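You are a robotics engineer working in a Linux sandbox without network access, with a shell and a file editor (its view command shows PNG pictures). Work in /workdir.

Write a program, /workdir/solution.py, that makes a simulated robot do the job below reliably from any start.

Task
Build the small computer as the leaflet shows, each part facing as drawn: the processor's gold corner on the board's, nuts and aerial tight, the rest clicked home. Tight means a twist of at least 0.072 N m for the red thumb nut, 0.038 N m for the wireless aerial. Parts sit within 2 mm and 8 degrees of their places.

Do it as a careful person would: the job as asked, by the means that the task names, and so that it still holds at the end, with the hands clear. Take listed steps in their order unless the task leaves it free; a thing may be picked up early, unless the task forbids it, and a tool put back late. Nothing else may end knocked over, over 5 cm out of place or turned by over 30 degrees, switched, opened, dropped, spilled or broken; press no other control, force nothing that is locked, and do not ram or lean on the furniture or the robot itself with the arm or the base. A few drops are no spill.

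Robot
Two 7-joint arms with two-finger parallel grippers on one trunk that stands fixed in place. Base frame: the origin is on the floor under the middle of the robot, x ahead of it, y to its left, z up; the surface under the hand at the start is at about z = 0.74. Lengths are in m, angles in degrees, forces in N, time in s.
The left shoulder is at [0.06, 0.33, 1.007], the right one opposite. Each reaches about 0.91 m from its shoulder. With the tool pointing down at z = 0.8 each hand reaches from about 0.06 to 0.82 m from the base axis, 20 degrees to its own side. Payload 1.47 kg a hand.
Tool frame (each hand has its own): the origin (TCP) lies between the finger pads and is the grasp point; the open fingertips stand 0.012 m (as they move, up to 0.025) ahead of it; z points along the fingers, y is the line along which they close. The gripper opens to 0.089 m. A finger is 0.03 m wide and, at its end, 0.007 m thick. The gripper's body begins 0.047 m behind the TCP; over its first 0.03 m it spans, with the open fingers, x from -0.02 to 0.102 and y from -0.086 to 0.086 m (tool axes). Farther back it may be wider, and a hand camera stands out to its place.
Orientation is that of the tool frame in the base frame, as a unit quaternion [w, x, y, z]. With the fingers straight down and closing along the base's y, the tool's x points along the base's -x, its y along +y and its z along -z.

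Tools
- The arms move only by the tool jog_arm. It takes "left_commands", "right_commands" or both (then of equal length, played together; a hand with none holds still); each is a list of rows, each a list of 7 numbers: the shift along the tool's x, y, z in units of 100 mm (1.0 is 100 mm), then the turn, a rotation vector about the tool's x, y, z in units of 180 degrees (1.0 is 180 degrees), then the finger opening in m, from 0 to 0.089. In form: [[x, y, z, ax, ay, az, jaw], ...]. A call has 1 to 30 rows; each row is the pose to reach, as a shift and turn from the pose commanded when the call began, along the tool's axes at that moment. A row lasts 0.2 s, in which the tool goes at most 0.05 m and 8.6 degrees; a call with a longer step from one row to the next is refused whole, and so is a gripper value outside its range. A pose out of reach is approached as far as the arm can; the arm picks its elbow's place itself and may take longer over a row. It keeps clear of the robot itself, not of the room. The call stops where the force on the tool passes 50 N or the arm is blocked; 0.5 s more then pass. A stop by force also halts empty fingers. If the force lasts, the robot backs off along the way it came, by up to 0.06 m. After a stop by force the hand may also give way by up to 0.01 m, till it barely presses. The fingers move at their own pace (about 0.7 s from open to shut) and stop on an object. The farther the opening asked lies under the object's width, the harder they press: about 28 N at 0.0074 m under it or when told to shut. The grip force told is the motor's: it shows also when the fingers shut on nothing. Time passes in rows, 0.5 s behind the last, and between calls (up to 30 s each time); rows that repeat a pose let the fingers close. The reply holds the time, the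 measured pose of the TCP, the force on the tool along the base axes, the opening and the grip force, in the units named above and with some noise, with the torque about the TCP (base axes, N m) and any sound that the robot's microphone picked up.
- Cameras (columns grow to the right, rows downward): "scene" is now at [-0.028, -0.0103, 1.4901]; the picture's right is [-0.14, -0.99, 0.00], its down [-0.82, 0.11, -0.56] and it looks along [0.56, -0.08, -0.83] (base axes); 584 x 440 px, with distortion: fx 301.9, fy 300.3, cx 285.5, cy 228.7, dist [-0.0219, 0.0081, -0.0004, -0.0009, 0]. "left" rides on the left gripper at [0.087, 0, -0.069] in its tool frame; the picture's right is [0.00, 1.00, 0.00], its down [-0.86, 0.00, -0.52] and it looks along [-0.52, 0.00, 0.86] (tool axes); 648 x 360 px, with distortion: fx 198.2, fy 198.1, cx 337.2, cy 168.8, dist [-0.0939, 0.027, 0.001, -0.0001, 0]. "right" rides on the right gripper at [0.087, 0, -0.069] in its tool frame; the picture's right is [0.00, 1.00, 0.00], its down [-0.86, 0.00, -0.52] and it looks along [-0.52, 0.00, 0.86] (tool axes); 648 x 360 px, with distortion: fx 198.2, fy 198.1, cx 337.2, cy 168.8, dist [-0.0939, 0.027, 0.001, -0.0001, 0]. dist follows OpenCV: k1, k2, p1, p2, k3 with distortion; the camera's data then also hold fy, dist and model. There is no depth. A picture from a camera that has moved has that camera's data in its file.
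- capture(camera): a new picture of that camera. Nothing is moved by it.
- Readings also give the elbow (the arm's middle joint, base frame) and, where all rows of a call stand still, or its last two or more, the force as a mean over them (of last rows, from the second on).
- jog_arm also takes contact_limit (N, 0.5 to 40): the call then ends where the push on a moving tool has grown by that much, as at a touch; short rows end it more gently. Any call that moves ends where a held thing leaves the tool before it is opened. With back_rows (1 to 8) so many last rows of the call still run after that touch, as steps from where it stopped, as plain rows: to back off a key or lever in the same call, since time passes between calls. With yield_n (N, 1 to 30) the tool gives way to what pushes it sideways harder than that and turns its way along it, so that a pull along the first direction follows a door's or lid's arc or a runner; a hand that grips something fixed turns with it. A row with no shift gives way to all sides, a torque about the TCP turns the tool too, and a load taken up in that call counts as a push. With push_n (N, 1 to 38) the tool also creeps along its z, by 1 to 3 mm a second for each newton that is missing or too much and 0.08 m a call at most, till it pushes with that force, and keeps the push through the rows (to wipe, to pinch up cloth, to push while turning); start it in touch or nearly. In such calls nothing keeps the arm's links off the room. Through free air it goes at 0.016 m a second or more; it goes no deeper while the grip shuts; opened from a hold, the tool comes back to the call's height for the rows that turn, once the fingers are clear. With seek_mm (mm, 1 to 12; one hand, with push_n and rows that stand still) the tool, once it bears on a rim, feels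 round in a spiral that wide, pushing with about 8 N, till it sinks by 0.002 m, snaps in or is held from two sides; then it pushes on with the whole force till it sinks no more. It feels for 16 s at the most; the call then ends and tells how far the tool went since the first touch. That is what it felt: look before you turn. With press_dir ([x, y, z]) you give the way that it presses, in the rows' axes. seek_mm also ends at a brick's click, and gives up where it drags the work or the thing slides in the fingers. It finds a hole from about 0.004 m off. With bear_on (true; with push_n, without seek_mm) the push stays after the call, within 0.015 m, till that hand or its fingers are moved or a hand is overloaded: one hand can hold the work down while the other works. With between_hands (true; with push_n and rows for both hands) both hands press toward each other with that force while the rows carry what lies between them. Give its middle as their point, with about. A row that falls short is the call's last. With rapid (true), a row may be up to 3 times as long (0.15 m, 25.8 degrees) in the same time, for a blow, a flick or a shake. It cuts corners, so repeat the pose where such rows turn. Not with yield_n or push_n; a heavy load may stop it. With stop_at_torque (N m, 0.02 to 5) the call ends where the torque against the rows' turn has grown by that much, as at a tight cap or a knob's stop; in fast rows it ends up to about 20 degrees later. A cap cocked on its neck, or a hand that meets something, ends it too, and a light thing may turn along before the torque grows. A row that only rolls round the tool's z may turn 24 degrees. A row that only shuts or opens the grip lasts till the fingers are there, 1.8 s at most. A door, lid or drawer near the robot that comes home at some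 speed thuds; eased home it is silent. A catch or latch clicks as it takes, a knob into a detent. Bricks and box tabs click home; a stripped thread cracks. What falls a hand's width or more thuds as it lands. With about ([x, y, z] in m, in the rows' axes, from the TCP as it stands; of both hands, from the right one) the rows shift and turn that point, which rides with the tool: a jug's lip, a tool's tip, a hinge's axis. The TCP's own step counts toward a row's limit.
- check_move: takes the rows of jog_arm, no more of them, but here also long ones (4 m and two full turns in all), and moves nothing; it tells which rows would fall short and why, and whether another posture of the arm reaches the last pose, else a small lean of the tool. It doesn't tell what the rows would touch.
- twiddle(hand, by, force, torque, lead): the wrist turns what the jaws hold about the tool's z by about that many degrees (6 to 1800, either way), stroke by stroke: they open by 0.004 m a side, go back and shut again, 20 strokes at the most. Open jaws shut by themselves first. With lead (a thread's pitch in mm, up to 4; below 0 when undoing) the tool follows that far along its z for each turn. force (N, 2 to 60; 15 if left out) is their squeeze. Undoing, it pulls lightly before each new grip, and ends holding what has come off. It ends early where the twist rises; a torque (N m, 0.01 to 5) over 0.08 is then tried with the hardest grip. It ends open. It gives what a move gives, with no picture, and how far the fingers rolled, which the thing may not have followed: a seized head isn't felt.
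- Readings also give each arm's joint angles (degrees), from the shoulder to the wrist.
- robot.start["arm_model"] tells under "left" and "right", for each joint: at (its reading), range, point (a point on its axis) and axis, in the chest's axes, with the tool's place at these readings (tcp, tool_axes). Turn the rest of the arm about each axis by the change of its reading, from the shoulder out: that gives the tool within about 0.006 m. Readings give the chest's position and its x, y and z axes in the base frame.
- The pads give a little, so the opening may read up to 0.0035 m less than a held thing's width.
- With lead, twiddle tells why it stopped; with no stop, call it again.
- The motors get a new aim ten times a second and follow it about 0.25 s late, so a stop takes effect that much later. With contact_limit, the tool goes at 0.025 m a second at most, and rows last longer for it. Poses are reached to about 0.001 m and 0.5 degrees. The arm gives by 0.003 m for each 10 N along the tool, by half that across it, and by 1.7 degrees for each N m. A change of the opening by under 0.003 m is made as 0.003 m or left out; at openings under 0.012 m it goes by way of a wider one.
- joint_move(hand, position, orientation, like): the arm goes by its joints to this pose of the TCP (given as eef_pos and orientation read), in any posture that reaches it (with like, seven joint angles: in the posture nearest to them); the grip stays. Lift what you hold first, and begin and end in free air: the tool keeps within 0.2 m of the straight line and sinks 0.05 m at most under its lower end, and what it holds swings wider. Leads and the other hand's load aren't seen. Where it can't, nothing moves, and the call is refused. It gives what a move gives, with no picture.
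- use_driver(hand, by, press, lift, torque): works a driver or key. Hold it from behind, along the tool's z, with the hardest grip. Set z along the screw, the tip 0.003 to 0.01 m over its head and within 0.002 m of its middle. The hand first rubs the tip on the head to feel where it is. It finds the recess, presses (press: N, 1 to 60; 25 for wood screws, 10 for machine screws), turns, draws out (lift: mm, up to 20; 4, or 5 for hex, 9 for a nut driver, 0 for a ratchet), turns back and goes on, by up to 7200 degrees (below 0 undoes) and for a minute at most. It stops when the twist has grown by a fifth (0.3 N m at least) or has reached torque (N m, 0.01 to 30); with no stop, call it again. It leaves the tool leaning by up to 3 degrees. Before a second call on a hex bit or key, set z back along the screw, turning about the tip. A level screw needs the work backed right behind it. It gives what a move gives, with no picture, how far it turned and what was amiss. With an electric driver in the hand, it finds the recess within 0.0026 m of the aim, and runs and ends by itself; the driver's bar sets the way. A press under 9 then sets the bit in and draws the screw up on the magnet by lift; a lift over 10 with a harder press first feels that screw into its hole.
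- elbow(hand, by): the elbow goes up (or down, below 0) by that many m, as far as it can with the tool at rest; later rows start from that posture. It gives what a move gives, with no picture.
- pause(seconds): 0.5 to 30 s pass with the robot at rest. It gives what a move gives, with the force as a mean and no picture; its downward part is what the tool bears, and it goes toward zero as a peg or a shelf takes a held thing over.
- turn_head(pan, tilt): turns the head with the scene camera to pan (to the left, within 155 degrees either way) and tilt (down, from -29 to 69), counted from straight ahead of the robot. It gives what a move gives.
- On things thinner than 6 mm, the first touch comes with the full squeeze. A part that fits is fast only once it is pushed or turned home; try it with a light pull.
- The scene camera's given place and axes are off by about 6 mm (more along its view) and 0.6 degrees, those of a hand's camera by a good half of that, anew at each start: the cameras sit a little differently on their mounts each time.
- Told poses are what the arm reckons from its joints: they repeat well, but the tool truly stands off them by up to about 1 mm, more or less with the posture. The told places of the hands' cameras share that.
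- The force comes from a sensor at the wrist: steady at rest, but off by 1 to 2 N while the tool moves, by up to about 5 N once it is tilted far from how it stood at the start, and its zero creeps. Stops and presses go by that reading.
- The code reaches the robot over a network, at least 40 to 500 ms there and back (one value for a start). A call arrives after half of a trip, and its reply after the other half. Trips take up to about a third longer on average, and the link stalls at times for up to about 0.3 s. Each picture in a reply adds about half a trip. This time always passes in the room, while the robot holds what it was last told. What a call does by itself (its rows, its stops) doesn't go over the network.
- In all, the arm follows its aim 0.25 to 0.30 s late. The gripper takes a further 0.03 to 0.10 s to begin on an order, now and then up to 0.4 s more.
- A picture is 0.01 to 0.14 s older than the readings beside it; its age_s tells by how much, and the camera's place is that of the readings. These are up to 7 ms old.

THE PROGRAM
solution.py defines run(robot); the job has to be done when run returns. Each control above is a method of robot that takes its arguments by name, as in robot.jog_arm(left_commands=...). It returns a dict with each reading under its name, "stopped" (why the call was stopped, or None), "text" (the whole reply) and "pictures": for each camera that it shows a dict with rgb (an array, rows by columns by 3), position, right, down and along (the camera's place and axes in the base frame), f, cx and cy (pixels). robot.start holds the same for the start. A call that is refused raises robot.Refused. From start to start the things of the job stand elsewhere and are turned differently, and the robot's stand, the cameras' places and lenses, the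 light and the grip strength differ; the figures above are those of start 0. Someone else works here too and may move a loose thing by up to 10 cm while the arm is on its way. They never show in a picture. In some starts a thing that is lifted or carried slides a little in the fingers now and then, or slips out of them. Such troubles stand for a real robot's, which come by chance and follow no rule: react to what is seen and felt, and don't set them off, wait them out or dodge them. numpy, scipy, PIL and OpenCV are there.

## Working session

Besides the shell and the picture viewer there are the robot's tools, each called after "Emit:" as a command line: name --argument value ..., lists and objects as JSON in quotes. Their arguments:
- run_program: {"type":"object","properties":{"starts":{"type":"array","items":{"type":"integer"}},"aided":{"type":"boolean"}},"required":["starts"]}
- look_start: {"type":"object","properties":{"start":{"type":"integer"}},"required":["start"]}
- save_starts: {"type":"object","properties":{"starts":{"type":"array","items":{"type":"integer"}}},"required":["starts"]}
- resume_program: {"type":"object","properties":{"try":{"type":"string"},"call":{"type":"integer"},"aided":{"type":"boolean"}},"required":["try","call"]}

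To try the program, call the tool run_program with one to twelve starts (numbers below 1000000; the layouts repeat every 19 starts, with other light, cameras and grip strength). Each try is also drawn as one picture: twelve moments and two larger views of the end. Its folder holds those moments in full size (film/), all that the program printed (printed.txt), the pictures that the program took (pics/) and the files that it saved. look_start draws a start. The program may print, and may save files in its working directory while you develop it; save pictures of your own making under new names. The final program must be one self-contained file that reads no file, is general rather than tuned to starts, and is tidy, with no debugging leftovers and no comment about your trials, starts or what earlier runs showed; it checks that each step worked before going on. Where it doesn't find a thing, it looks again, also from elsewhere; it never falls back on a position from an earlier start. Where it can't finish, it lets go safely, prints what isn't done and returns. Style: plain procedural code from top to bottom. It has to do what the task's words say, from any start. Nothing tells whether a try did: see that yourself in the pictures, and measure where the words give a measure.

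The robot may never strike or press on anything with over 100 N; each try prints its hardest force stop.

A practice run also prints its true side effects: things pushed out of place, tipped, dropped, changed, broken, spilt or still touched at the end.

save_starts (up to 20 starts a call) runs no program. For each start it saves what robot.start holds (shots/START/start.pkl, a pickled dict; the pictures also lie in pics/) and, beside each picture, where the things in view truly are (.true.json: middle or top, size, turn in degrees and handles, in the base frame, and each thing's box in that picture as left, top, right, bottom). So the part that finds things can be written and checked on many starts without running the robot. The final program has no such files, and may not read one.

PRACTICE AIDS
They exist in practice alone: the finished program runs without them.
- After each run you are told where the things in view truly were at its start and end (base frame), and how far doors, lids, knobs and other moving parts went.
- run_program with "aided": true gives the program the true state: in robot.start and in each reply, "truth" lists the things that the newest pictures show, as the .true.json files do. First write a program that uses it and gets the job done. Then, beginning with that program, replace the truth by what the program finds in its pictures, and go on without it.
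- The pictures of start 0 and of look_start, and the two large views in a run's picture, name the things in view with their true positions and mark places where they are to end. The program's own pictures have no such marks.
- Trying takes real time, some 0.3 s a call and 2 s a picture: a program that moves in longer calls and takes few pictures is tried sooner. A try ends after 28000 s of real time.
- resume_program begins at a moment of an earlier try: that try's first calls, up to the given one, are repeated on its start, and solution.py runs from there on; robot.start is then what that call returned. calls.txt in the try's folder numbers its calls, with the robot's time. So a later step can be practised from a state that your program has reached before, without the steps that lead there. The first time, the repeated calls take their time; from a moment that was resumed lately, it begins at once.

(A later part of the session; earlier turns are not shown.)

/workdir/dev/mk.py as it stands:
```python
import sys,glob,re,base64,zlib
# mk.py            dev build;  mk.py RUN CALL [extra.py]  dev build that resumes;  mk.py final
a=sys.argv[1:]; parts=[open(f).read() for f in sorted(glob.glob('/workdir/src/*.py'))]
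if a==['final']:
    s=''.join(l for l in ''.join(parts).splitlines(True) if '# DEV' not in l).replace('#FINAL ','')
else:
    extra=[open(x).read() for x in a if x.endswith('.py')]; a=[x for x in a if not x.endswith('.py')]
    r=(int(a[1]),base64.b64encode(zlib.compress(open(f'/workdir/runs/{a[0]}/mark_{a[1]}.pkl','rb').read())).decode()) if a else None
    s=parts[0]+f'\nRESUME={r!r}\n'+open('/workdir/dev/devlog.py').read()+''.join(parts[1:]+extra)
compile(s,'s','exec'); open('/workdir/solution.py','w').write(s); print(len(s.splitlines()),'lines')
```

```bash
cd /workdir && cat dev/devlog.py dev/xa.py dev/x5.py dev/steps.sh dev/lg.sh; python3 dev/mk.py
```

```text
import pickle, time, os
np.set_printoptions(suppress=True, linewidth=200, precision=2)
LOG = {"n": 0, "tag": "", "t": 0, "calls": 0}
def log(*a):
    with open("log.txt", "a") as f: print("%6.1f c%d" % (LOG["t"], LOG["calls"]), *a, file=f)
def log_view(hand, picture):
    d = dict(picture, cam=hand["name"], camera=dict(hand["camera"]), pose=hand["pose"], read={k: v for k, v in hand["reply"].items() if k not in ("pictures", "truth", "arm_model")},
             poses=dict(LOG["job"]["poses"]), rides=dict(LOG["job"]["rides on"]), holds=hand["holds"], load=hand.get("load"), truth=LOG.get("truth"))
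    pickle.dump(d, open("snap_%03d_%s.pkl" % (LOG["n"], LOG["tag"]), "wb")); log("view", LOG["n"], hand["name"]); LOG["n"] += 1
def log_move(hand, goal, options, reply):
    extra = {k: v for k, v in reply.items() if not k.startswith(("left", "right", "text", "truth", "time", "chest", "head", "pictures", "stopped in")) and v is not None}
    if "stopped" in extra: extra["stopped"] = extra["stopped"].split("; the commanded")[0][8:]
    log("  mv", hand["name"][0], goal[:3, 3].round(1), "err", to_six(inverse(goal) @ hand["pose"]), "F", hand["force"], "w %.1f" % hand["width"], options or "", extra or "")
class Counted:
    def __init__(s, r): s.r = r; s.start = r.start; s.Refused = r.Refused
    def __getattr__(s, n):
        def f(**k):
            LOG["calls"] += 1
            r = getattr(s.r, n)(**k); LOG["t"] = r.get("time", LOG["t"]); LOG["truth"] = r.get("truth")
            with open("texts.txt", "a") as o: print("c%d" % LOG["calls"], n, r["text"], file=o)
            return r
        return f
def strip(job): return dict(job, hands=[{k: v for k, v in h.items() if k not in ("robot", "reply")} for h in job["hands"]])
def mark(job, what, extra={}):
    log("MARK", what); pickle.dump((strip(job), {k: v for k, v in extra.items() if k not in ("job", "hand")}), open("mark_%d.pkl" % LOG["calls"], "wb"))
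def resumed(job, robot):
    if RESUME:
        import base64, zlib
        job, LOG["extra"] = pickle.loads(zlib.decompress(base64.b64decode(RESUME[1]))); LOG["calls"] = RESUME[0]
        for h in job["hands"]: note_readings(h, robot.start)
        if "seats" in job:
            LOG["extra"] = {"number": len(job["seats"]) - 1}
            job["rides on"] = {**dict.fromkeys(IN_HOLDER, "holder"), **{n: "frame" for n in job.pop("seats") if n != "frame"}}; job["last seen"] = {}
    for h in job["hands"]: h["robot"] = Counted(robot)
    LOG["job"] = job
    return job
SKIP = ()
def skip_step(job, number, kind):
    if number < LOG.get("extra", {}).get("number", 0) or kind in SKIP or number in SKIP: return True
    LOG["tag"] = kind.replace(" ", "_"); mark(job, "step %d %s" % (number, kind), {"number": number})

SKIP=(6,7,8); SALT=0; P_DROP=1; DROP=("spacer 2","nut 1","processor","heat sink","fan","memory 1","graphics card","power module","aerial","drive"); SLIDE=()

# practice injector: opens the fingers on the way (drop) or grips off the believed place (slide)
_rng = None; _done = set(); _lift, _close_on = lift, close_on
def _R(job):
    global _rng
    if _rng is None: _rng = np.random.default_rng(int(abs(job["hands"][0]["robot"].start["left_eef_pos"][0]) * 1e4) + int(abs(job["poses"]["frame"][0, 3])) + SALT)
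    return _rng
def close_on(job, hand, name, grip):
    if kind_of(name) in SLIDE and ("s", name) not in _done and grip["use"]=="fitting" and not other_hand(job, hand)["holds"]:
        _done.add(("s", name)); r = _R(job); big = kind_of(name) in TOPS or name == "aerial"
        off = shift(r.uniform(-2, 2), 0, -r.uniform(2, 5)) @ shift(z=15) @ turn(y=r.uniform(-5, 5) * big) @ shift(z=-15)
        log("INJECT slide", name, to_six(inverse(shift(z=-15) @ off @ shift(z=15))))
        ok = _close_on(job, hand, name, dict(grip, tool=grip["tool"] @ off))
        if ok: hand["load"] = hand["load"] @ grip["tool"] @ off @ inverse(grip["tool"])
        return ok
    return _close_on(job, hand, name, grip)
def lift(job, hand):
    name = hand["holds"]; ok = _lift(job, hand)
    if ok and name in DROP and name not in _done:
        _done.add(name); r = _R(job)
        if r.random() < P_DROP:
            seat = job["poses"]["frame"] @ next(s for k, s, _ in STEPS if k == kind_of(name))
            goal = shift(*(seat - hand["pose"] @ hand["load"])[:3, 3] + [0, 0, 20]) @ hand["aim"]
            a, b = crossing(job, hand, goal, 0); share = r.uniform(-0.4, 0.9)
            log("INJECT drop", name, "%.2f" % share)
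            if share > -0.2: move(hand, a)
            path = line_to(hand, a, shift(*(b - a)[:3, 3] * share) @ a, 25) if share > 0 else [hand["aim"]]
            rows = rows_for(hand, (path + path[-1:])[:29])
            for row in list(rows.values())[0][-2:]: row[6] = min(hand["width"] + 7, 89) / 1000
            note_readings(hand, hand["robot"].jog_arm(**rows)); move(hand, shift(z=45) @ hand["aim"]) if not hand.update(holds=None, opening=hand["width"]) else 0
            job["poses"][name] = hand["pose"] @ hand["load"]; forget(job, name)
            return False
    return ok
_do_step = do_step
def do_step(job, kind, seat, entry):
    name = next(name for name in PARTS if kind_of(name) == kind and job["rides on"].get(name) != "frame")
    ok = _do_step(job, kind, seat, entry)
    if not ok:
        log("FAILED", name); print("FAILED", name)
        if kind in ("spacer", "nut", "memory"): PARTS.remove(name); PARTS.append(name)
    return ok or kind != "board"
#!/bin/bash
# steps.sh RUN...: calls per step and notable events
for r in "$@"; do echo -n "$r: "; awk '{c=substr($2,2)+0} /MARK step/{if(n!="")printf "%s@%d:%d%s ", n, s, c-s, ev; n=substr($6,1,2); s=c; ev=""} / LOST /{ev=ev"L"} / MISSED /{ev=ev"M"} / put down /{ev=ev"P"} / sighted /{ev=ev"s"} / check /{ev=ev"c"} / pressed /{ev=ev"p"} / inspected /{ev=ev"i"} /INJECT drop/{ev=ev"D"} / meeting /{ev=ev"H"} / fed /{ev=ev"f"} /fell short/{ev=ev"F"} END{printf "%s@%d:%d%s\n", n, s, c-s, ev}' /workdir/runs/$r/log.txt | sed -E 's/([0-9])f( |$)/\1\2/g'; done
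#!/bin/bash
# lg.sh RUN [from-call] [to-call]: the log without plain moves (ALL=1: with)
sed -E "s/,? ?'hardest press[^}]*\}/}/; s/ \{\}//" /workdir/runs/$1/log.txt | awk -v f=${2:-0} -v t=${3:-99999} -v all=${ALL:-0} '{c=substr($2,2)+0} c>=f && c<=t && (all || !/ view | cand |untwisted/ && (!/  mv/ || (/stop|heard/ && !/contact_limit.: 3.*as much as/)))' | sed -e "s/the force on the tool changed by as much as was asked/contact/; s/^ *[0-9.]* //; s/  */ /g; s/\[ /[/g; s/ \]/]/g; s/'//g; s/edges /e/; s/colours /c/; s/\(\.[0-9]\)[0-9]\+\([] ]\)/\1\2/g" | cut -c1-${W:-230}
2022 lines
```

Emit:
run_program --starts '[17,18,21,23,27,32]'

```text
start 17: the program ran to its end; ended at 1888 s after 689 calls; force stops 0; side effects: none; picture: runs/029_start17/film.png
truly, at the start (base frame, m): open computer frame middle [0.407, 0.004, 0.757], turned -4.0 degrees; blue mainboard middle [0.432, 0.23, 0.781], turned -90.0 degrees; new processor middle [0.272, -0.205, 0.756], turned -90.0 degrees; black spacer middle [0.235, 0.071, 0.747], turned 45.0 degrees; black spacer middle [0.243, 0.119, 0.747], turned 74.0 degrees; black spacer middle [0.296, 0.397, 0.747], turned 136.0 degrees; black spacer middle [0.223, 0.208, 0.747], turned -117.0 degrees; red thumb nut middle [0.238, 0.0, 0.746], turned -146.0 degrees; red thumb nut middle [0.274, 0.176, 0.746], turned 84.0 degrees; red thumb nut middle [0.285, 0.337, 0.746], turned -88.0 degrees; red thumb nut middle [0.338, 0.35, 0.746], turned 67.0 degrees; short memory module middle [0.363, -0.235, 0.761], turned -90.0 degrees; short memory module middle [0.409, -0.235, 0.761], turned -90.0 degrees; finned heat sink middle [0.266, -0.386, 0.757], turned 58.0 degrees; small cooling fan middle [0.394, -0.474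, 0.747], turned 91.0 degrees; yellow power module middle [0.475, -0.215, 0.764], turned -90.0 degrees
truly, at the end (base frame, m): open computer frame middle [0.404, 0.004, 0.757], turned -5.0 degrees; blue mainboard middle [0.385, 0.006, 0.782], turned -5.0 degrees; black spacer middle [0.302, -0.064, 0.759], turned -19.0 degrees; black spacer middle [0.468, 0.076, 0.759], turned 128.0 degrees; black spacer middle [0.314, 0.09, 0.759], turned -150.0 degrees; black spacer middle [0.455, -0.077, 0.759], turned 138.0 degrees; red thumb nut middle [0.468, 0.076, 0.774], turned 38.0 degrees; red thumb nut middle [0.314, 0.089, 0.774], turned 144.0 degrees; red thumb nut middle [0.455, -0.077, 0.774], turned -42.0 degrees; red thumb nut middle [0.301, -0.064, 0.774], turned 87.0 degrees; short memory module middle [0.381, -0.034, 0.785], turned -5.0 degrees; short memory module middle [0.379, -0.058, 0.785], turned -5.0 degrees; finned heat sink middle [0.386, 0.02, 0.794], turned 175.0 degrees; small cooling fan middle [0.386, 0.02, 0.814], turned -5.0 degrees; yellow power module middle [0.448, 0.001, 0.79], turned -5.0 degrees; red graphics card middle [0.326, 0.015, 0.805], turned -5.0 degrees
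The computer is built.

start 18: the program ran to its end; ended at 2023 s after 760 calls; force stops 0; side effects: none; picture: runs/029_start18/film.png
truly, at the start (base frame, m): open computer frame middle [0.38, -0.006, 0.757], turned -85.0 degrees; blue mainboard middle [0.432, 0.23, 0.781], turned -90.0 degrees; new processor middle [0.272, -0.205, 0.756], turned -90.0 degrees; black spacer middle [0.226, 0.062, 0.747], turned 146.0 degrees; black spacer middle [0.24, 0.197, 0.747], turned 158.0 degrees; black spacer middle [0.531, 0.109, 0.747], turned 97.0 degrees; black spacer middle [0.589, 0.069, 0.747], turned 77.0 degrees; red thumb nut middle [0.395, 0.389, 0.746], turned 139.0 degrees; red thumb nut middle [0.585, 0.244, 0.746], turned 22.0 degrees; red thumb nut middle [0.205, 0.188, 0.746], turned -62.0 degrees; red thumb nut middle [0.231, 0.279, 0.746], turned 17.0 degrees; short memory module middle [0.363, -0.235, 0.761], turned -90.0 degrees; short memory module middle [0.409, -0.235, 0.761], turned -90.0 degrees; finned heat sink middle [0.381, -0.505, 0.757], turned 141.0 degrees; small cooling fan middle [0.247, -0.414, 0.747], turned -63.0 degrees; yellow power module middle [0.475, -0.215, 0.764], turned -90.0 degrees
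truly, at the end (base frame, m): open computer frame middle [0.381, -0.009, 0.757], turned -86.0 degrees; blue mainboard middle [0.38, 0.011, 0.782], turned -86.0 degrees; black spacer middle [0.298, 0.083, 0.759], turned -61.0 degrees; black spacer middle [0.461, -0.061, 0.759], turned 89.0 degrees; black spacer middle [0.452, 0.093, 0.759], turned 171.0 degrees; red thumb nut middle [0.308, -0.07, 0.774], turned 161.0 degrees; red thumb nut middle [0.298, 0.083, 0.774], turned 48.0 degrees; red thumb nut middle [0.452, 0.093, 0.774], turned -25.0 degrees; red thumb nut middle [0.461, -0.061, 0.774], turned 39.0 degrees; short memory module middle [0.34, 0.008, 0.785], turned -86.0 degrees; short memory module middle [0.316, 0.007, 0.785], turned -86.0 degrees; finned heat sink middle [0.394, 0.012, 0.794], turned -86.0 degrees; small cooling fan middle [0.394, 0.012, 0.814], turned -87.0 degrees; yellow power module middle [0.384, -0.053, 0.79], turned -86.0 degrees; red graphics card middle [0.38, 0.07, 0.805], turned -86.0 degrees; slim system drive middle [0.348, -0.113, 0.805], turned -86.0 degrees
The computer is built.

start 21: the program ran to its end; ended at 1844 s after 657 calls; force stops 0; side effects: none; picture: runs/029_start21/film.png
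truly, at the start (base frame, m): open computer frame middle [0.454, -0.025, 0.757], turned -95.0 degrees; blue mainboard middle [0.532, 0.23, 0.781], turned -90.0 degrees; new processor middle [0.372, -0.205, 0.756], turned -90.0 degrees; black spacer middle [0.592, -0.117, 0.747], turned 119.0 degrees; black spacer middle [0.416, 0.424, 0.747], turned -86.0 degrees; black spacer middle [0.382, 0.254, 0.747], turned -164.0 degrees; black spacer middle [0.408, 0.299, 0.747], turned 125.0 degrees; red thumb nut middle [0.526, 0.41, 0.746], turned 167.0 degrees; red thumb nut middle [0.337, 0.382, 0.746], turned -95.0 degrees; red thumb nut middle [0.413, 0.153, 0.746], turned 153.0 degrees; red thumb nut middle [0.376, 0.143, 0.746], turned -146.0 degrees; short memory module middle [0.463, -0.235, 0.761], turned -90.0 degrees; short memory module middle [0.509, -0.235, 0.761], turned -90.0 degrees; finned heat sink middle [0.377, -0.388, 0.757], turned 12.0 degrees; small cooling fan middle [0.476, -0.536, 0.747], turned -90.0 degrees; yellow power module middle [0.575, -0.215, 0.764], turned -90.0 degrees
truly, at the end (base frame, m): open computer frame middle [0.455, -0.025, 0.757], turned -95.0 degrees; blue mainboard middle [0.457, -0.005, 0.782], turned -95.0 degrees; black spacer middle [0.387, 0.079, 0.759], turned -179.0 degrees; black spacer middle [0.527, -0.088, 0.759], turned 162.0 degrees; black spacer middle [0.541, 0.066, 0.759], turned 150.0 degrees; red thumb nut middle [0.387, 0.079, 0.774], turned -168.0 degrees; red thumb nut middle [0.373, -0.075, 0.774], turned -62.0 degrees; red thumb nut middle [0.54, 0.065, 0.774], turned -98.0 degrees; red thumb nut middle [0.527, -0.088, 0.774], turned -79.0 degrees; short memory module middle [0.417,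 -0.001, 0.785], turned -95.0 degrees; short memory module middle [0.393, 0.001, 0.785], turned -95.0 degrees; finned heat sink middle [0.471, -0.006, 0.794], turned 85.0 degrees; small cooling fan middle [0.471, -0.006, 0.814], turned -95.0 degrees; yellow power module middle [0.451, -0.069, 0.79], turned -95.0 degrees; red graphics card middle [0.466, 0.053, 0.805], turned -95.0 degrees; slim system drive middle [0.406, -0.123, 0.805], turned -95.0 degrees
The computer is built.

start 23: the program ran to its end; ended at 2377 s after 1000 calls; force stops 0; side effects: none; picture: runs/029_start23/film.png
truly, at the start (base frame, m): open computer frame middle [0.452, 0.004, 0.757], turned -6.0 degrees; blue mainboard middle [0.532, 0.28, 0.781], turned -90.0 degrees; new processor middle [0.372, -0.155, 0.756], turned -90.0 degrees; black spacer middle [0.476, 0.393, 0.747], turned -25.0 degrees; black spacer middle [0.362, 0.484, 0.747], turned 170.0 degrees; black spacer middle [0.643, 0.228, 0.747], turned 40.0 degrees; black spacer middle [0.427, 0.419, 0.747], turned -136.0 degrees; red thumb nut middle [0.343, 0.151, 0.746], turned 23.0 degrees; red thumb nut middle [0.591, 0.15, 0.746], turned 10.0 degrees; red thumb nut middle [0.38, 0.167, 0.746], turned -81.0 degrees; red thumb nut middle [0.396, 0.263, 0.746], turned -70.0 degrees; short memory module middle [0.463, -0.185, 0.761], turned -90.0 degrees; short memory module middle [0.509, -0.185, 0.761], turned -90.0 degrees; finned heat sink middle [0.499, -0.457, 0.757], turned -156.0 degrees; small cooling fan middle [0.384, -0.429, 0.747], turned -83.0 degrees; yellow power module middle [0.575, -0.165, 0.764], turned -90.0 degrees
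truly, at the end (base frame, m): open computer frame middle [0.448, 0.003, 0.757], turned -7.0 degrees; blue mainboard middle [0.429, 0.005, 0.782], turned -7.0 degrees; black spacer middle [0.343, -0.062, 0.759], turned 127.0 degrees; black spacer middle [0.496, -0.081, 0.759], turned 83.0 degrees; black spacer middle [0.362, 0.091, 0.759], turned -5.0 degrees; black spacer middle [0.515, 0.072, 0.759], turned -150.0 degrees; red thumb nut middle [0.514, 0.072, 0.774], turned 138.0 degrees; red thumb nut middle [0.343, -0.062, 0.774], turned 48.0 degrees; red thumb nut middle [0.495, -0.081, 0.774], turned -42.0 degrees; red thumb nut middle [0.362, 0.091, 0.774], turned -29.0 degrees; short memory module middle [0.424, -0.035, 0.785], turned -7.0 degrees; short memory module middle [0.421, -0.059, 0.785], turned -7.0 degrees; finned heat sink middle [0.431, 0.019, 0.794], turned -7.0 degrees; small cooling fan middle [0.431, 0.019, 0.814], turned -7.0 degrees; yellow power module middle [0.493, -0.003, 0.79], turned -7.0 degrees; red graphics card middle [0.371, 0.016, 0.805], turned -7.0 degrees
The computer is built.

start 27: the program ran to its end; ended at 853 s after 484 calls; force stops 0; side effects: none; picture: runs/029_start27/film.png
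truly, at the start (base frame, m): open computer frame middle [0.382, 0.125, 0.757], turned -90.0 degrees; blue mainboard middle [0.432, 0.38, 0.781], turned -90.0 degrees; new processor middle [0.272, -0.055, 0.756], turned -90.0 degrees; black spacer middle [0.514, 0.2, 0.747], turned -100.0 degrees; black spacer middle [0.241, 0.171, 0.747], turned 150.0 degrees; black spacer middle [0.255, 0.059, 0.747], turned 66.0 degrees; black spacer middle [0.222, 0.219, 0.747], turned 11.0 degrees; red thumb nut middle [0.562, 0.15, 0.746], turned -8.0 degrees; red thumb nut middle [0.309, 0.301, 0.746], turned -88.0 degrees; red thumb nut middle [0.228, 0.116, 0.746], turned 168.0 degrees; red thumb nut middle [0.301, 0.506, 0.746], turned -95.0 degrees; short memory module middle [0.363, -0.085, 0.761], turned -90.0 degrees; short memory module middle [0.409, -0.085, 0.761], turned -90.0 degrees; finned heat sink middle [0.588, -0.167, 0.757], turned 147.0 degrees; small cooling fan middle [0.477, -0.331, 0.747], turned 103.0 degrees; yellow power module middle [0.475, -0.065, 0.764], turned -90.0 degrees
truly, at the end (base frame, m): open computer frame middle [0.386, 0.121, 0.757], turned -92.0 degrees; blue mainboard middle [0.581, 0.3, 0.756], turned -14.0 degrees; new processor middle [0.272, -0.055, 0.756], turned -90.0 degrees; black spacer middle [0.307, 0.067, 0.759], turned 168.0 degrees; black spacer middle [0.461, 0.061, 0.759], turned 160.0 degrees; black spacer middle [0.312, 0.221, 0.759], turned 177.0 degrees; black spacer middle [0.466, 0.215, 0.759], turned -22.0 degrees; red thumb nut middle [0.562, 0.15, 0.746], turned -8.0 degrees; red thumb nut middle [0.309, 0.301, 0.746], turned -88.0 degrees; red thumb nut middle [0.228, 0.116, 0.746], turned 168.0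 degrees; red thumb nut middle [0.301, 0.506, 0.746], turned -95.0 degrees; short memory module middle [0.363, -0.085, 0.761], turned -90.0 degrees; short memory module middle [0.409, -0.085, 0.761], turned -90.0 degrees; finned heat sink middle [0.588, -0.167, 0.757], turned 147.0 degrees; small cooling fan middle [0.477, -0.331, 0.747], turned 103.0 degrees; yellow power module middle [0.475, -0.065, 0.764], turned -90.0 degrees
solution.py:170: RuntimeWarning: invalid value encountered in sqrt
  return np.sqrt(55.0 ** 2 - (opening / 2 - 9.0) ** 2) - 30.3
Not done: board, nut, nut, nut, nut, processor, heat sink, fan, memory, memory, graphics card, power module, aerial, drive

start 32: the program ran to its end; ended at 2750 s after 942 calls; force stops 0; side effects: none; picture: runs/029_start32/film.png
truly, at the start (base frame, m): open computer frame middle [0.504, 0.023, 0.757], turned 28.0 degrees; blue mainboard middle [0.532, 0.28, 0.781], turned -90.0 degrees; new processor middle [0.372, -0.155, 0.756], turned -90.0 degrees; black spacer middle [0.311, 0.305, 0.747], turned 50.0 degrees; black spacer middle [0.313, 0.144, 0.747], turned -157.0 degrees; black spacer middle [0.399, 0.286, 0.747], turned -44.0 degrees; black spacer middle [0.318, 0.216, 0.747], turned 152.0 degrees; red thumb nut middle [0.322, 0.253, 0.746], turned -103.0 degrees; red thumb nut middle [0.384, 0.344, 0.746], turned 178.0 degrees; red thumb nut middle [0.361, 0.248, 0.746], turned 60.0 degrees; red thumb nut middle [0.414, 0.2, 0.746], turned -14.0 degrees; short memory module middle [0.463, -0.185, 0.761], turned -90.0 degrees; short memory module middle [0.509, -0.185, 0.761], turned -90.0 degrees; finned heat sink middle [0.361, -0.275, 0.757], turned -41.0 degrees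; small cooling fan middle [0.512, -0.423, 0.747], turned 50.0 degrees; yellow power module middle [0.575, -0.165, 0.764], turned -90.0 degrees
truly, at the end (base frame, m): open computer frame middle [0.503, 0.024, 0.757], turned 27.0 degrees; blue mainboard middle [0.485, 0.015, 0.782], turned 27.0 degrees; black spacer middle [0.588, -0.019, 0.759], turned 17.0 degrees; black spacer middle [0.452, -0.089, 0.759], turned 163.0 degrees; black spacer middle [0.381, 0.047, 0.759], turned 168.0 degrees; black spacer middle [0.518, 0.119, 0.759], turned -78.0 degrees; red thumb nut middle [0.518, 0.118, 0.774], turned -32.0 degrees; red thumb nut middle [0.589, -0.019, 0.774], turned -125.0 degrees; red thumb nut middle [0.452, -0.089, 0.774], turned 111.0 degrees; red thumb nut middle [0.381, 0.048, 0.774], turned 61.0 degrees; short memory module middle [0.504, -0.021, 0.785], turned 27.0 degrees; short memory module middle [0.515, -0.042, 0.785], turned 27.0 degrees; finned heat sink middle [0.479, 0.027, 0.794], turned 27.0 degrees; small cooling fan middle [0.479, 0.027, 0.814], turned 27.0 degrees; yellow power module middle [0.542, 0.044, 0.79], turned 27.0 degrees; red graphics card middle [0.431, -0.009, 0.805], turned 27.0 degrees
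The computer is built.
```

```bash
cd /workdir && dev/steps.sh 029_start{17,18,21,23,27,32}; grep -c "leant on" runs/029*/texts.txt; cd dev && python3 elb.py 029_start{17,18,21,23,27,32}
```

```text
029_start17: sp@81:17 sp@98:26 sp@124:25 sp@149:19 bo@168:23 nu@191:28 nu@219:33 nu@252:101LsPs nu@353:27 pr@380:20 he@400:45fp fa@445:31 me@476:27 me@503:26 gr@529:57Hif po@586:30 ae@616:27 dr@643:46if
029_start18: sp@81:18 sp@99:74Lssssf sp@173:24 sp@197:17 bo@214:19 nu@233:27 nu@260:29 nu@289:34 nu@323:27 pr@350:20 he@370:28 fa@398:131fifffffffffffPLsf me@529:29 me@558:25 gr@583:58Hif po@641:28 ae@669:25 dr@694:66ifif
029_start21: sp@80:25 sp@105:31ff sp@136:18 sp@154:19 bo@173:19 nu@192:27 nu@219:30 nu@249:77ssss nu@326:28 pr@354:23 he@377:40fp fa@417:30 me@447:24 me@471:25 gr@496:61Hif po@557:29 ae@586:25 dr@611:46if
029_start23: sp@82:20 sp@102:21 sp@123:20 sp@143:19 bo@162:392ffffffffffffPsffffffffffffPsffffffffffffPsffffffffffffPsffffffffsf nu@554:26 nu@580:26 nu@606:26 nu@632:25 pr@657:19 he@676:30 fa@706:60Lsf me@766:24 me@790:46fif gr@836:61Hif po@897:30 ae@927:26 dr@953:47if
029_start27: sp@81:19 sp@100:18 sp@118:19 sp@137:25 bo@162:322PsffffffffffffPsffffffffffffPsssssss
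029_start32: sp@80:60ssssf sp@140:20 sp@160:19 sp@179:20 bo@199:18 nu@217:28 nu@245:29 nu@274:27 nu@301:26 pr@327:27 he@354:211LsssssssssssssssssssssHPsf fa@565:31 me@596:25 me@621:25 gr@646:115MssHif po@761:29 ae@790:26 dr@816:126ififPsif
runs/029_start17/texts.txt:0
runs/029_start18/texts.txt:0
runs/029_start21/texts.txt:0
runs/029_start23/texts.txt:0
runs/029_start27/texts.txt:0
runs/029_start32/texts.txt:0
1135 min x -156.0 min y -493.0
```

```bash
cd /workdir && dev/lg.sh 029_start27 130 484 | cut -c1-200 | head -120
```

```text
c132 load spacer 3 [-0.8 -0.0 1.1 0. -0.6 0.] e0.8 [-2.1 -0.0 2.0 0. 2.8 0.] edges 0.90
c132 group frame [0.4 0.0 -0.2 0.0 -0.0 0.1] e0.95
c134 lowered [0.3 0.1 -0.3 0.3 0.0 0.1] [0.1 0.6 -0.1]
c134 fed [0.3 0.1 -0.3 0.3 0.0 0.1] [0.1 0.6 -0.1] [0.1 -0.0 -0.0]
c134 home False True [0.3 0.1 -0.3 0.3 0.0 0.1] [0.1 0.6 -0.1]
c137 group frame [0.3 0.1 -0.1 0.0 -0.0 -0.0] e0.95
c137 seated spacer 3 [0.3 0.2 -0.4 -0.2 0.2 0.] e0.8 c0.92
c137 MARK step 3 spacer
c137 plan spacer 4 right cost 6.9 13 23.0 [-105. 0. 0.] [0. 0. 27.1] fitting
c149 fit spacer 4 [0.1 0.6 -0.0 -0. 0. -0.] e0.9 c0.96
c151 closed spacer 4 12.4 13 [0.2 -0.2 0.0 0.0 -0.0 -0.1] [0.2 -0.0 -0.4]
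c157 load spacer 4 [-1.3 -0. 1.1 0. -0.9 -0.] e0.8 [-2.2 0.0 2.2 -0. -3.2 0.] edges 0.89
c157 group frame [0.3 -0.1 0.2 -0.0 -0.0 -0.2] e0.82
c159 lowered [0.3 -0.0 0.1 0.0 -0.1 -0.0] [0.0 -0.2 -0.9]
c159 fed [0.3 -0.0 0.1 0.0 -0.1 -0.0] [0.0 -0.2 -0.9] [-0.0 -0.0 0.]
c159 home False True [0.3 -0.0 0.1 0.0 -0.1 -0.0] [0.0 -0.2 -0.9]
c162 group frame [0.1 -0.0 -0.1 -0.0 -0.0 0.2] e0.75
c162 seated spacer 4 [-0.0 0.4 -0.4 -0.3 -0.0 -0.] e0.8 c0.88
c162 MARK step 4 board
c162 plan board left cost 28.4 78 88.0 [180. -0. -0.] [1.2 90.3 20.0] rough
c173 fit board [0.2 0.0 0.1 -0.0 -0.0 -0.0] e0.6 c0.78
c175 closed board 78.0 78 [0.1 -0.3 -0.2 -0.0 0.1 0.1] [-0.4 0.7 0.]
c177 put down board cost 2.4 [630.8 390.1 762.0] [270. -0. 0.]
c182 mv l [630.9 390.2 747.1] err [-0.8 -1.1 -21.3 0.0 -0.8 0.4] F [-0.3 -1.7 1.7] w 78.0 {contact_limit: 2.5} {stopped: in row 6 (left hand): contact}
c198 sighted board 25 3.4 [618.4 300.0 755.7] tilt 0
c198 plan board left cost 1.0 31.2 41.2 [173.9 0. 0.] [0. -52. 25.1] fitting
c203 fit board [-0.2 -0.1 0.2 0.0 -0.0 -0.0] e0.6 c0.60
c205 closed board 31.3 31.2 [-0.2 -0.1 -0.6 0.1 0.0 0.0] [-0.3 0.5 0.3]
c211 load board [0.2 -0.3 0.3 -0.0 -0.0 -0.1] e0.7 [0.2 -0.3 0.3 -0.0 -0.0 -0.1] edges 0.79
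c211 group frame [1. 0.4 0.0 0.0 -0.0 -0.2] e0.97
c213 lowered [-0.1 0.1 -7.1 0.1 -0.1 0.1] [0.5 0.2 2.8]
c214 fed [-0.3 -0.2 -7.0 0.1 -0.0 0.1] [0.7 0.2 1.8] [-0.0 -0.0 0.0]
c217 load board [-0.0 -0.0 0.0 -0.2 0.1 -0.0] e0.7 [-0.0 -0.0 0.0 -0.2 0.1 -0.0] edges 0.78
c217 group frame [3. 0.0 0.0 0.0 -0.0 -0.2] e0.98
c219 lowered [-0.3 -0.0 -7.2 -0. 0.1 -0.2] [0.3 0.5 2.5]
c220 fed [0.0 -0.5 -7.1 0.1 0.2 -0.2] [0.5 0.2 1.7] [0.0 0.0 0.0]
c222 lowered [-1.7 -0.0 -7.3 0.0 0.1 -0.1] [0.4 0.3 2.7]
c223 fed [-2.2 -0.6 -7.2 0.2 0.1 -0.1] [0.5 0.1 1.5] [0.0 0.0 -0.0]
c225 lowered [1.4 -0.4 -7.4 0.0 0.1 -0.1] [0.3 0.4 2.5]
c226 fed [2.1 -0.3 -7.1 0.2 0.1 -0.2] [0.4 -0.4 -1.2] [-0.2 -0.1 -0.0]
c228 lowered [0.2 1.4 -7.5 0.2 0.1 -0.1] [0.2 0.6 1.8]
c229 fed [0.6 0.7 -7.1 0.4 0.1 -0.2] [0.0 1.1 -2.7] [-0.3 0.2 0.0]
c231 lowered [-0.2 -2.1 -7.6 0.1 0.1 -0.1] [0.4 0.3 2.3]
c232 fed [0.7 -2.5 -7.2 0.4 0.1 -0.1] [0.2 2.0 -4.6] [-0.3 -0.2 -0.0]
c234 lowered [-3.0 -0.2 -7.5 0.3 0.1 -0.1] [0.2 0.4 2.2]
c235 fed [-2.7 -0.6 -7.1 0.4 0.0 0.3] [-0.2 0.4 -3.4] [0.0 -0.1 -0.1]
c237 lowered [4.0 -0.9 -7.5 0.1 0.1 0.3] [0.5 0.5 1.9]
c238 fed [3.5 -1.1 -7.2 0.3 0.1 0.3] [-0.1 0.0 -2.6] [0.0 -0.2 -0.1]
c240 lowered [-1.8 1.1 -7.7 0.1 0.1 0.3] [0.3 0.4 2.1]
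c241 fed [-1.5 0.8 -7.3 0.3 0.1 0.3] [0.4 1.0 -2.5] [0.1 0.1 0.0]
c243 lowered [-1.4 -2.4 -7.7 0.2 0.0 0.0] [0.1 0.7 1.6]
c244 fed [-1.6 -2.0 -7.2 0.3 0.1 0.0] [0.3 1.1 -1.0] [0.3 -0.0 -0.0]
c246 lowered [1.8 1.4 -7.8 -0. 0.1 -0.] [0.4 0.3 1.9]
c247 fed [1.7 1.3 -7.2 0.2 0.0 -0.] [-0.6 0.2 -2.1] [0.3 0.2 -0.1]
c249 lowered [1.2 -2.5 -7.7 -0.0 0.0 0.0] [0.5 0.2 2.2]
c250 fed [2.0 -2.1 -7.2 0.3 0.1 0.0] [1.2 -0.5 1.2] [0.0 0.0 0.0]
c251 put down board cost 2.8 [630.1 277.6 767.4] [180. 0. 0.]
c255 mv l [630.1 277.6 779.4] err [-0.9 0.2 -16.1 -0.1 0.4 0.4] F [-0.5 0.4 3.5] w 31.3 {contact_limit: 8} {stopped: in row 4 (left hand): contact}
c256 mv l [630.1 277.6 755.3] err [-0.3 0.2 -39.2 -0.1 -0.1 -0.1] F [-0.7 0.4 2.7] w 31.3 {contact_limit: 2.5} {stopped: in row 3 (left hand): contact}
c272 sighted board 25 3.4 [609.0 329.6 755.6] tilt 0
c272 plan board left cost 1.0 31.2 41.2 [171.7 0. 0.] [0. -52. 25.1] fitting
c277 fit board [-0.2 -0.0 0.4 0.0 -0.0 -0.0] e0.6 c0.59
c279 closed board 31.3 31.2 [0.4 -0.3 0.2 0.0 0.1 -0.1] [-0.6 0.5 -0.5]
c285 load board [-0.0 -0.3 -0. 0.0 -0.1 -0.1] e0.7 [-0.0 -0.3 -0. 0.0 -0.1 -0.1] edges 0.79
c285 group frame [2. 0.2 0.0 0.0 -0.0 0.0] e0.98
c287 lowered [-0.1 -0.5 -7.3 0.2 0.1 -0.1] [0.5 0.6 2.9]
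c288 fed [0.1 0.0 -7.2 0.2 0.0 -0.1] [0.1 0.2 -0.3] [-0.2 -0.1 0.0]
c291 load board [0. -0.0 -0.0 -0.2 -0.0 -0.0] e0.7 [-0. -0.0 -0.0 -0.2 -0.0 -0.0] edges 0.79
c291 group frame [1. -0.0 0.0 0. -0.0 -0.0] e0.96
c293 lowered [0.0 0.1 -7.3 0.0 -0.0 0.0] [0.6 0.4 3.]
c294 fed [0.2 -0.5 -7.2 0.2 0.0 0.0] [1.5 0.7 -2.1] [-0.0 0.1 0.0]
c296 lowered [-1.6 -0.3 -7.4 0.1 -0. 0.0] [0.8 0.5 2.9]
c297 fed [-0.9 -1.0 -7.2 0.3 -0. 0.0] [0.0 2.0 -3.9] [-0.0 -0.3 -0.1]
c299 lowered [1.7 -0.4 -6.8 0.3 -0. 0.0] [0.6 0.6 2.2]
c300 fed [1.8 -0.1 -6.3 0.3 0.4 -0.0] [1.4 -0.3 -0.9] [0.2 0.2 -0.0]
c302 lowered [-0.2 1.6 -7.5 0.1 -0.1 -0.0] [0.6 0.5 1.8]
c303 fed [-0.0 1.3 -7.0 0.3 -0. -0.0] [-0.2 1.5 -5.0] [-0.1 -0.5 -0.0]
c305 lowered [0.0 -1.6 -7.3 0. 0. -0.0] [0.2 1.0 1.9]
c306 fed [-0.1 -1.7 -6.9 0.2 0.0 0.0] [0.8 0.2 -0.1] [0.3 0.1 0.0]
c308 lowered [-3.0 0.3 -7.4 0.0 0.0 -0.0] [0.4 0.6 2.6]
c309 fed [-3.1 -0.0 -7.0 0.2 0.0 -0.0] [0.0 1.7 -3.2] [0.0 -0.2 -0.0]
c311 lowered [2.9 -0.2 -7.0 0.1 0.1 0.0] [0.4 0.8 1.8]
c312 fed [3.9 -0.3 -6.3 0.2 0.5 0.0] [-0.2 0.9 -2.2] [-0.0 0.2 0.0]
c314 lowered [-1.3 1.5 -7.4 0.0 -0.0 -0.0] [0.5 0.9 2.2]
c315 fed [-0.8 1.9 -7.0 0.2 0.0 -0.0] [0.6 0.2 0.7] [0.2 0.0 0.0]
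c317 lowered [-0.8 -1.6 -7.2 0. 0. 0.0] [0.1 0.8 2.2]
c318 fed [-0.8 -1.4 -6.9 0.2 0.0 0.0] [-0.1 0.8 -1.3] [0.0 0.2 -0.0]
c320 lowered [1.8 1.2 -7.0 0.0 0.3 -0.0] [0.4 0.4 2.9]
c321 fed [2.7 0.8 -6.3 0.2 0.5 -0.0] [1.1 -1.0 -1.9] [0.0 0.2 -0.0]
c323 lowered [2.2 -1.8 -6.8 0. 0. 0.0] [0.6 0.3 2.8]
c325 fed [2.7 -2.5 -4.8 0.3 1.1 -0.0] [-0.9 0.4 -6.0] [0.0 0.5 0.0]
c326 put down board cost 2.5 [603.5 254.8 767.6] [150. 0. 0.]
c330 mv l [603.6 254.8 779.6] err [-0.8 -1.3 -22.7 0.0 0.2 -0.3] F [-1.1 0.7 2.5] w 31.3 {contact_limit: 8} {stopped: in row 4 (left hand): contact}
c331 mv l [603.6 254.9 761.4] err [-0.3 0.1 -41.9 -0.1 0.3 0.1] F [-2.4 1.7 1.4] w 31.3 {contact_limit: 2.5} {stopped: in row 2 (left hand): contact}
c346 sighted board 25 3.3 [584.0 300.9 755.7] tilt 0
c358 sighted board 25 3.5 [584.0 301.0 755.5] tilt 0
c358 plan board left cost 1.0 31.2 41.2 [166.0 0. 0.] [0. -52. 25.1] fitting
c363 fit board [-0.0 0.0 0.5 0.0 -0.0 -0.0] e0.6 c0.62
c365 closed board 31.3 31.2 [-0.3 -0.0 0.1 0.0 0.0 -0.1] [-1.6 0.7 -1.]
c366 mv l [571.5 250.6 797.3] err [-1.7 0.3 25.6 -0.4 0.2 0.1] F [-1.0 0.5 3.4] w 31.3 {contact_limit: 7} {stopped: in row 3 (left hand): contact}
c366 CAUGHT board
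c381 sighted board 25 3.5 [582.8 300.3 755.6] tilt 0
c381 plan board left cost 1.5 73.4 83.4 [256.0 -0. 0.] [0. -52. 18.0] fitting
c385 fit board [-0.1 0.0 0.4 -0.0 -0.0 0.] e0.9 c0.87
c387 closed board 73.2 73.4 [-0.3 -0.2 -0.0 -0.1 -0.2 -0.0] [-0.6 -0.8 0.6]
c388 mv l [570.3 250. 790.1] err [0.4 -0.6 25.8 -0.4 -0.5 0.0] F [-0.5 -1.2 4.3] w 73.2 {contact_limit: 7} {stopped: in row 3 (left hand): contact}
c388 CAUGHT board
c404 sighted board 25 3.5 [582.1 300.5 755.6] tilt 0
c404 plan board left cost 2.6 73.4 83.4 [76.2 0. -0.] [-0. -52. 18.0] fitting
c408 fit board [-0.1 -0.0 0. 0.0 -0. 0.0] e0.8 c0.73
c410 closed board 73.7 73.4 [-0.1 -0.0 -0.5 0.1 -0.2 -0.1] [0.4 0.6 0.3]
c411 mv l [569.7 250. 789.4] err [0.4 0.3 25.9 0.1 0.2 0.1] F [0.5 0.2 3.] w 73.2 {contact_limit: 7} {stopped: in row 2 (left hand): contact}
c411 CAUGHT board
c425 sighted board 25 3.5 [581.3 300.9 755.6] tilt 0
c425 plan board left cost 10.9 31.2 41.2 [166.6 0. 0.] [0. -52. 25.1] fitting
c430 fit board [-0.2 0.0 0.3 0.0 -0.0 0.] e0.6 c0.62
c432 closed board 31.3 31.2 [0.2 -0.2 -0.2 0.1 0.0 0.0] [0.3 -0.2 0.4]
c433 mv l [569.1 250.4 797.] err [0.4 0.2 25.5 -0.3 0.2 0.1] F [0.3 -0.7 3.9] w 31.3 {contact_limit: 7} {stopped: in row 2 (left hand): contact}
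c433 CAUGHT board
c448 sighted board 25 3.5 [582.1 300.3 755.6] tilt 0
```

```bash
cd /workdir && grep " view " runs/029_start27/log.txt | awk '{c=substr($2,2)+0} c>=205 && c<=220'; dev/lg.sh 029_start23 162 554 | grep -v "lowered\|fed\| mv " | cut -c1-160 | head -60; cat dev/show.py
```

```text
 364.0 c211 view 36 left
 371.5 c217 view 37 left
c162 group frame [0.0 -0.2 -0.4 0.0 0.0 0.2] e0.88
c162 seated spacer 4 [0.3 0.1 -0.2 -0.1 0.2 0.] e0.8 c0.92
c162 MARK step 4 board
c162 plan board left cost 2.0 31.2 41.2 [90.0 -0.0 0.] [0. -52. 25.1] fitting
c167 fit board [0.0 0.1 0.2 0. -0.0 0.0] e0.7 c0.78
c169 closed board 31.2 31.2 [-0.0 0.1 -0.1 0.0 -0.1 -0.2] [-0.2 1.1 -0.2]
c175 load board [-0.0 0.2 1.2 -2.2 0.0 -0.1] e0.8 [-0.0 0.2 1.2 -2.2 0.0 -0.1] edges 0.86
c175 group frame [2.7 0.8 0.1 0.0 -0.0 -0.9] e0.92
c181 load board [0.0 0.0 -0.2 -0.1 -0.0 0.] e0.8 [0.0 0.0 -0.2 -0.1 -0.0 0.] edges 0.86
c181 group frame [2. -0.7 0.2 0.0 -0.0 0.6] e0.96
c215 put down board cost 3.3 [450.2 428.0 773.5] [180. 0. 0.]
c225 elbow l [0.2 0.1 0.3 -0. -0.1 -0.] 71.0 50.0 [29.8, -19.3, -46.3, 137.9, -16.3, 56.5, -5.8] [19.1, -16.3, -36.3, 138.0, -11.3, 55.7, -9.9] None
c227 elbow l [0.1 0.1 0.1 0.5 -0.2 0.] 77.0 44.0 [15.5, -25.6, -32.7, 127.0, -13.8, 75.4, -10.8] [0.8, -22.6, -20.6, 127.3, -8.4, 74.1, -15.8] None
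c242 sighted board 25 3.6 [451.0 479.3 755.5] tilt 0
c242 plan board left cost 1.0 31.2 41.2 [180.0 -0. 0.] [0. -52. 25.1] fitting
c244 elbow l [-0.1 0.2 0.2 -0.0 -0.1 -0.1] 76.0 50.0 [31.7, -19.3, -50.8, 135.1, -17.7, 58.7, 70.0] [18.7, -15.5, -38.9, 135.4, -11.7, 57.3, 65.4] None
c246 elbow l [-0.2 -0. 0.3 -0. 0.1 -0.1] 113.0 63.0 [29.8, -30.3, -43.2, 126.1, -20.6, 77.9, -4.9] [10.1, -24.1, -28.5, 126.9, -11.5, 74.9, -13.3] None
c252 fit board [0. -0.1 0.7 0.0 -0.0 0.0] e0.7 c0.73
c254 closed board 31.2 31.2 [-0.3 0.3 0.2 0.1 0.0 -0.1] [-1.3 -0.1 -0.7]
c261 load board [-0.2 0.3 0.6 -0.0 -0.0 -0.0] e0.8 [-0.2 0.3 0.6 -0.0 -0.0 -0.0] edges 0.84
c261 group frame [-0.7 -1.9 0.1 0.0 -0.0 1.1] e0.88
c267 load board [0.0 0.0 -0.1 -0.1 -0.2 -0.] e0.8 [0.0 0.0 -0.1 -0.2 -0.2 -0.] edges 0.84
c267 group frame [1. 0.8 0.1 0.0 -0.0 -0.5] e0.92
c301 put down board cost 3.3 [450.5 428.3 768.3] [180. 0. 0.]
c323 sighted board 25 3.6 [450.6 480.0 755.6] tilt 0
c323 plan board left cost 1.0 31.2 41.2 [179.9 0. 0.] [0. -52. 25.1] fitting
c328 fit board [-0.1 -0.1 0.5 0.0 -0.0 0.0] e0.8 c0.72
c330 closed board 31.2 31.2 [0.2 0.1 0.3 0.3 0.1 -0.1] [-2.5 0.3 -4.6]
c337 load board [-0.3 0.3 0.1 0.3 -0.1 -0.1] e0.8 [-0.3 0.3 0.1 0.3 -0.1 -0.1] edges 0.84
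c337 group frame [0.9 0.5 0.3 0.0 -0.0 -0.2] e0.91
c343 load board [-0.0 -0. -0.0 -0.1 -0.1 0.0] e0.8 [-0.0 -0. -0.0 -0.1 -0.1 0.0] edges 0.84
c343 group frame [1.9 -0.1 0.0 0. -0. 0.2] e0.88
c377 put down board cost 3.3 [450.1 428.3 767.4] [180. 0. 0.]
c398 sighted board 25 3.6 [450.8 479.8 755.4] tilt 0
c398 plan board left cost 1.0 31.2 41.2 [179.8 0. 0.] [0. -52. 25.1] fitting
c403 fit board [-0.1 -0.1 0.6 0.0 -0.0 0.0] e0.7 c0.72
c405 closed board 31.2 31.2 [0.1 -0.0 -0.2 -0.1 -0.0 0.3] [-0.4 -0.2 -0.1]
c412 load board [-0.0 0.3 0.4 -0.0 -0.1 -0.0] e0.8 [-0.0 0.3 0.4 -0.0 -0.1 -0.0] edges 0.84
c412 group frame [-0. 0.1 0.2 0.0 -0.0 -0.1] e0.91
c418 load board [0.0 0.0 0.0 -0.1 -0.0 -0.0] e0.8 [0.0 0.0 0.0 -0.1 -0.0 -0.0] edges 0.85
c418 group frame [-0. -0.1 0.3 0.0 -0.0 -0.] e0.91
c452 put down board cost 3.3 [450.0 428.3 767.7] [180. 0. 0.]
c475 sighted board 25 3.6 [450.0 480.3 755.5] tilt 0
c475 plan board left cost 1.0 31.2 41.2 [180.2 -0. 0.] [0. -52. 25.1] fitting
c480 fit board [-0.3 -0.0 0.6 0.0 -0.0 0.0] e0.7 c0.72
c482 closed board 31.2 31.2 [-0.0 -0.0 0.1 -0.1 -0.1 0.0] [-1. -0.5 0.1]
c489 load board [-0.1 0.3 0.4 -0.0 -0.0 -0.0] e0.8 [-0.1 0.3 0.4 -0.0 -0.0 -0.0] edges 0.85
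c489 group frame [0. 0.0 0.2 0.0 -0.0 -0.1] e0.91
c495 load board [-0.0 0.0 -0.0 0.2 0.4 0.0] e0.8 [-0.0 0.0 -0.0 0.2 0.4 0.0] edges 0.84
c495 group frame [1.9 0.0 0.2 0.0 -0.0 0.1] e0.91
c519 home False True [2.7 0.2 -3.6 0.2 0.3 -0.2] [-2.6 -1.4 -6.1]
c525 group frame [2.0 0.8 3.6 0.8 -0.9 0.3] e0.61
c525 seated board [0.2 -0.2 0.8 -0.5 -1.9 -0.1] e0.8 c0.72
c538 sighted board 25 3.1 [443.6 4.7 785.3] tilt 3
c538 plan board left cost 1.5 73.4 83.4 [84.5 -0.0 -2.7] [-0. -52. 18.0] fitting
c543 fit board [-0.2 0.4 0.1 -0.0 -0.0 0.0] e0.8 c0.72
c545 closed board 73.5 73.4 [-0.0 -0.3 0.5 -0.1 -0.2 -0.0] [-0.3 0.8 -0.1]
c549 load board [-0.3 0.2 -0.0 0.2 1.6 -0.1] e0.5 [-0.3 0.2 -0.0 0.2 1.6 -0.1] edges 0.56
c549 group frame [-13.7 -0.0 -0.2 -0.1 -0.0 -0.6] e0.89
c551 home False True [0.6 -0.3 -0.5 0.1 -0.1 -0.1] [-0.5 0.9 1.2]
import sys
from sf import *
# show.py RUN scale x0 x1 y0 y1 cols n n n ...: raw crops (turned upright)
run=sys.argv[1]; s=float(sys.argv[2]); x0,x1,y0,y1,cols=map(int,sys.argv[3:8]); ims=[]
for n in sys.argv[8:]:
    r,n=n.split(':') if ':' in n else (run,n)
    v=V(glob.glob(f'/workdir/runs/{r}*/snap_{int(n):03d}*')[0])
    im=(255*np.clip(v['image']/255,0,1)**0.7).astype(np.uint8)[::-1,::-1][y0:y1,x0:x1]
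    im=cv2.resize(im,None,fx=s,fy=s,interpolation=cv2.INTER_CUBIC); cv2.putText(im,n,(4,16),0,0.6,(255,255,0),1); ims.append(im)
save('a',grid(ims,cols))
```

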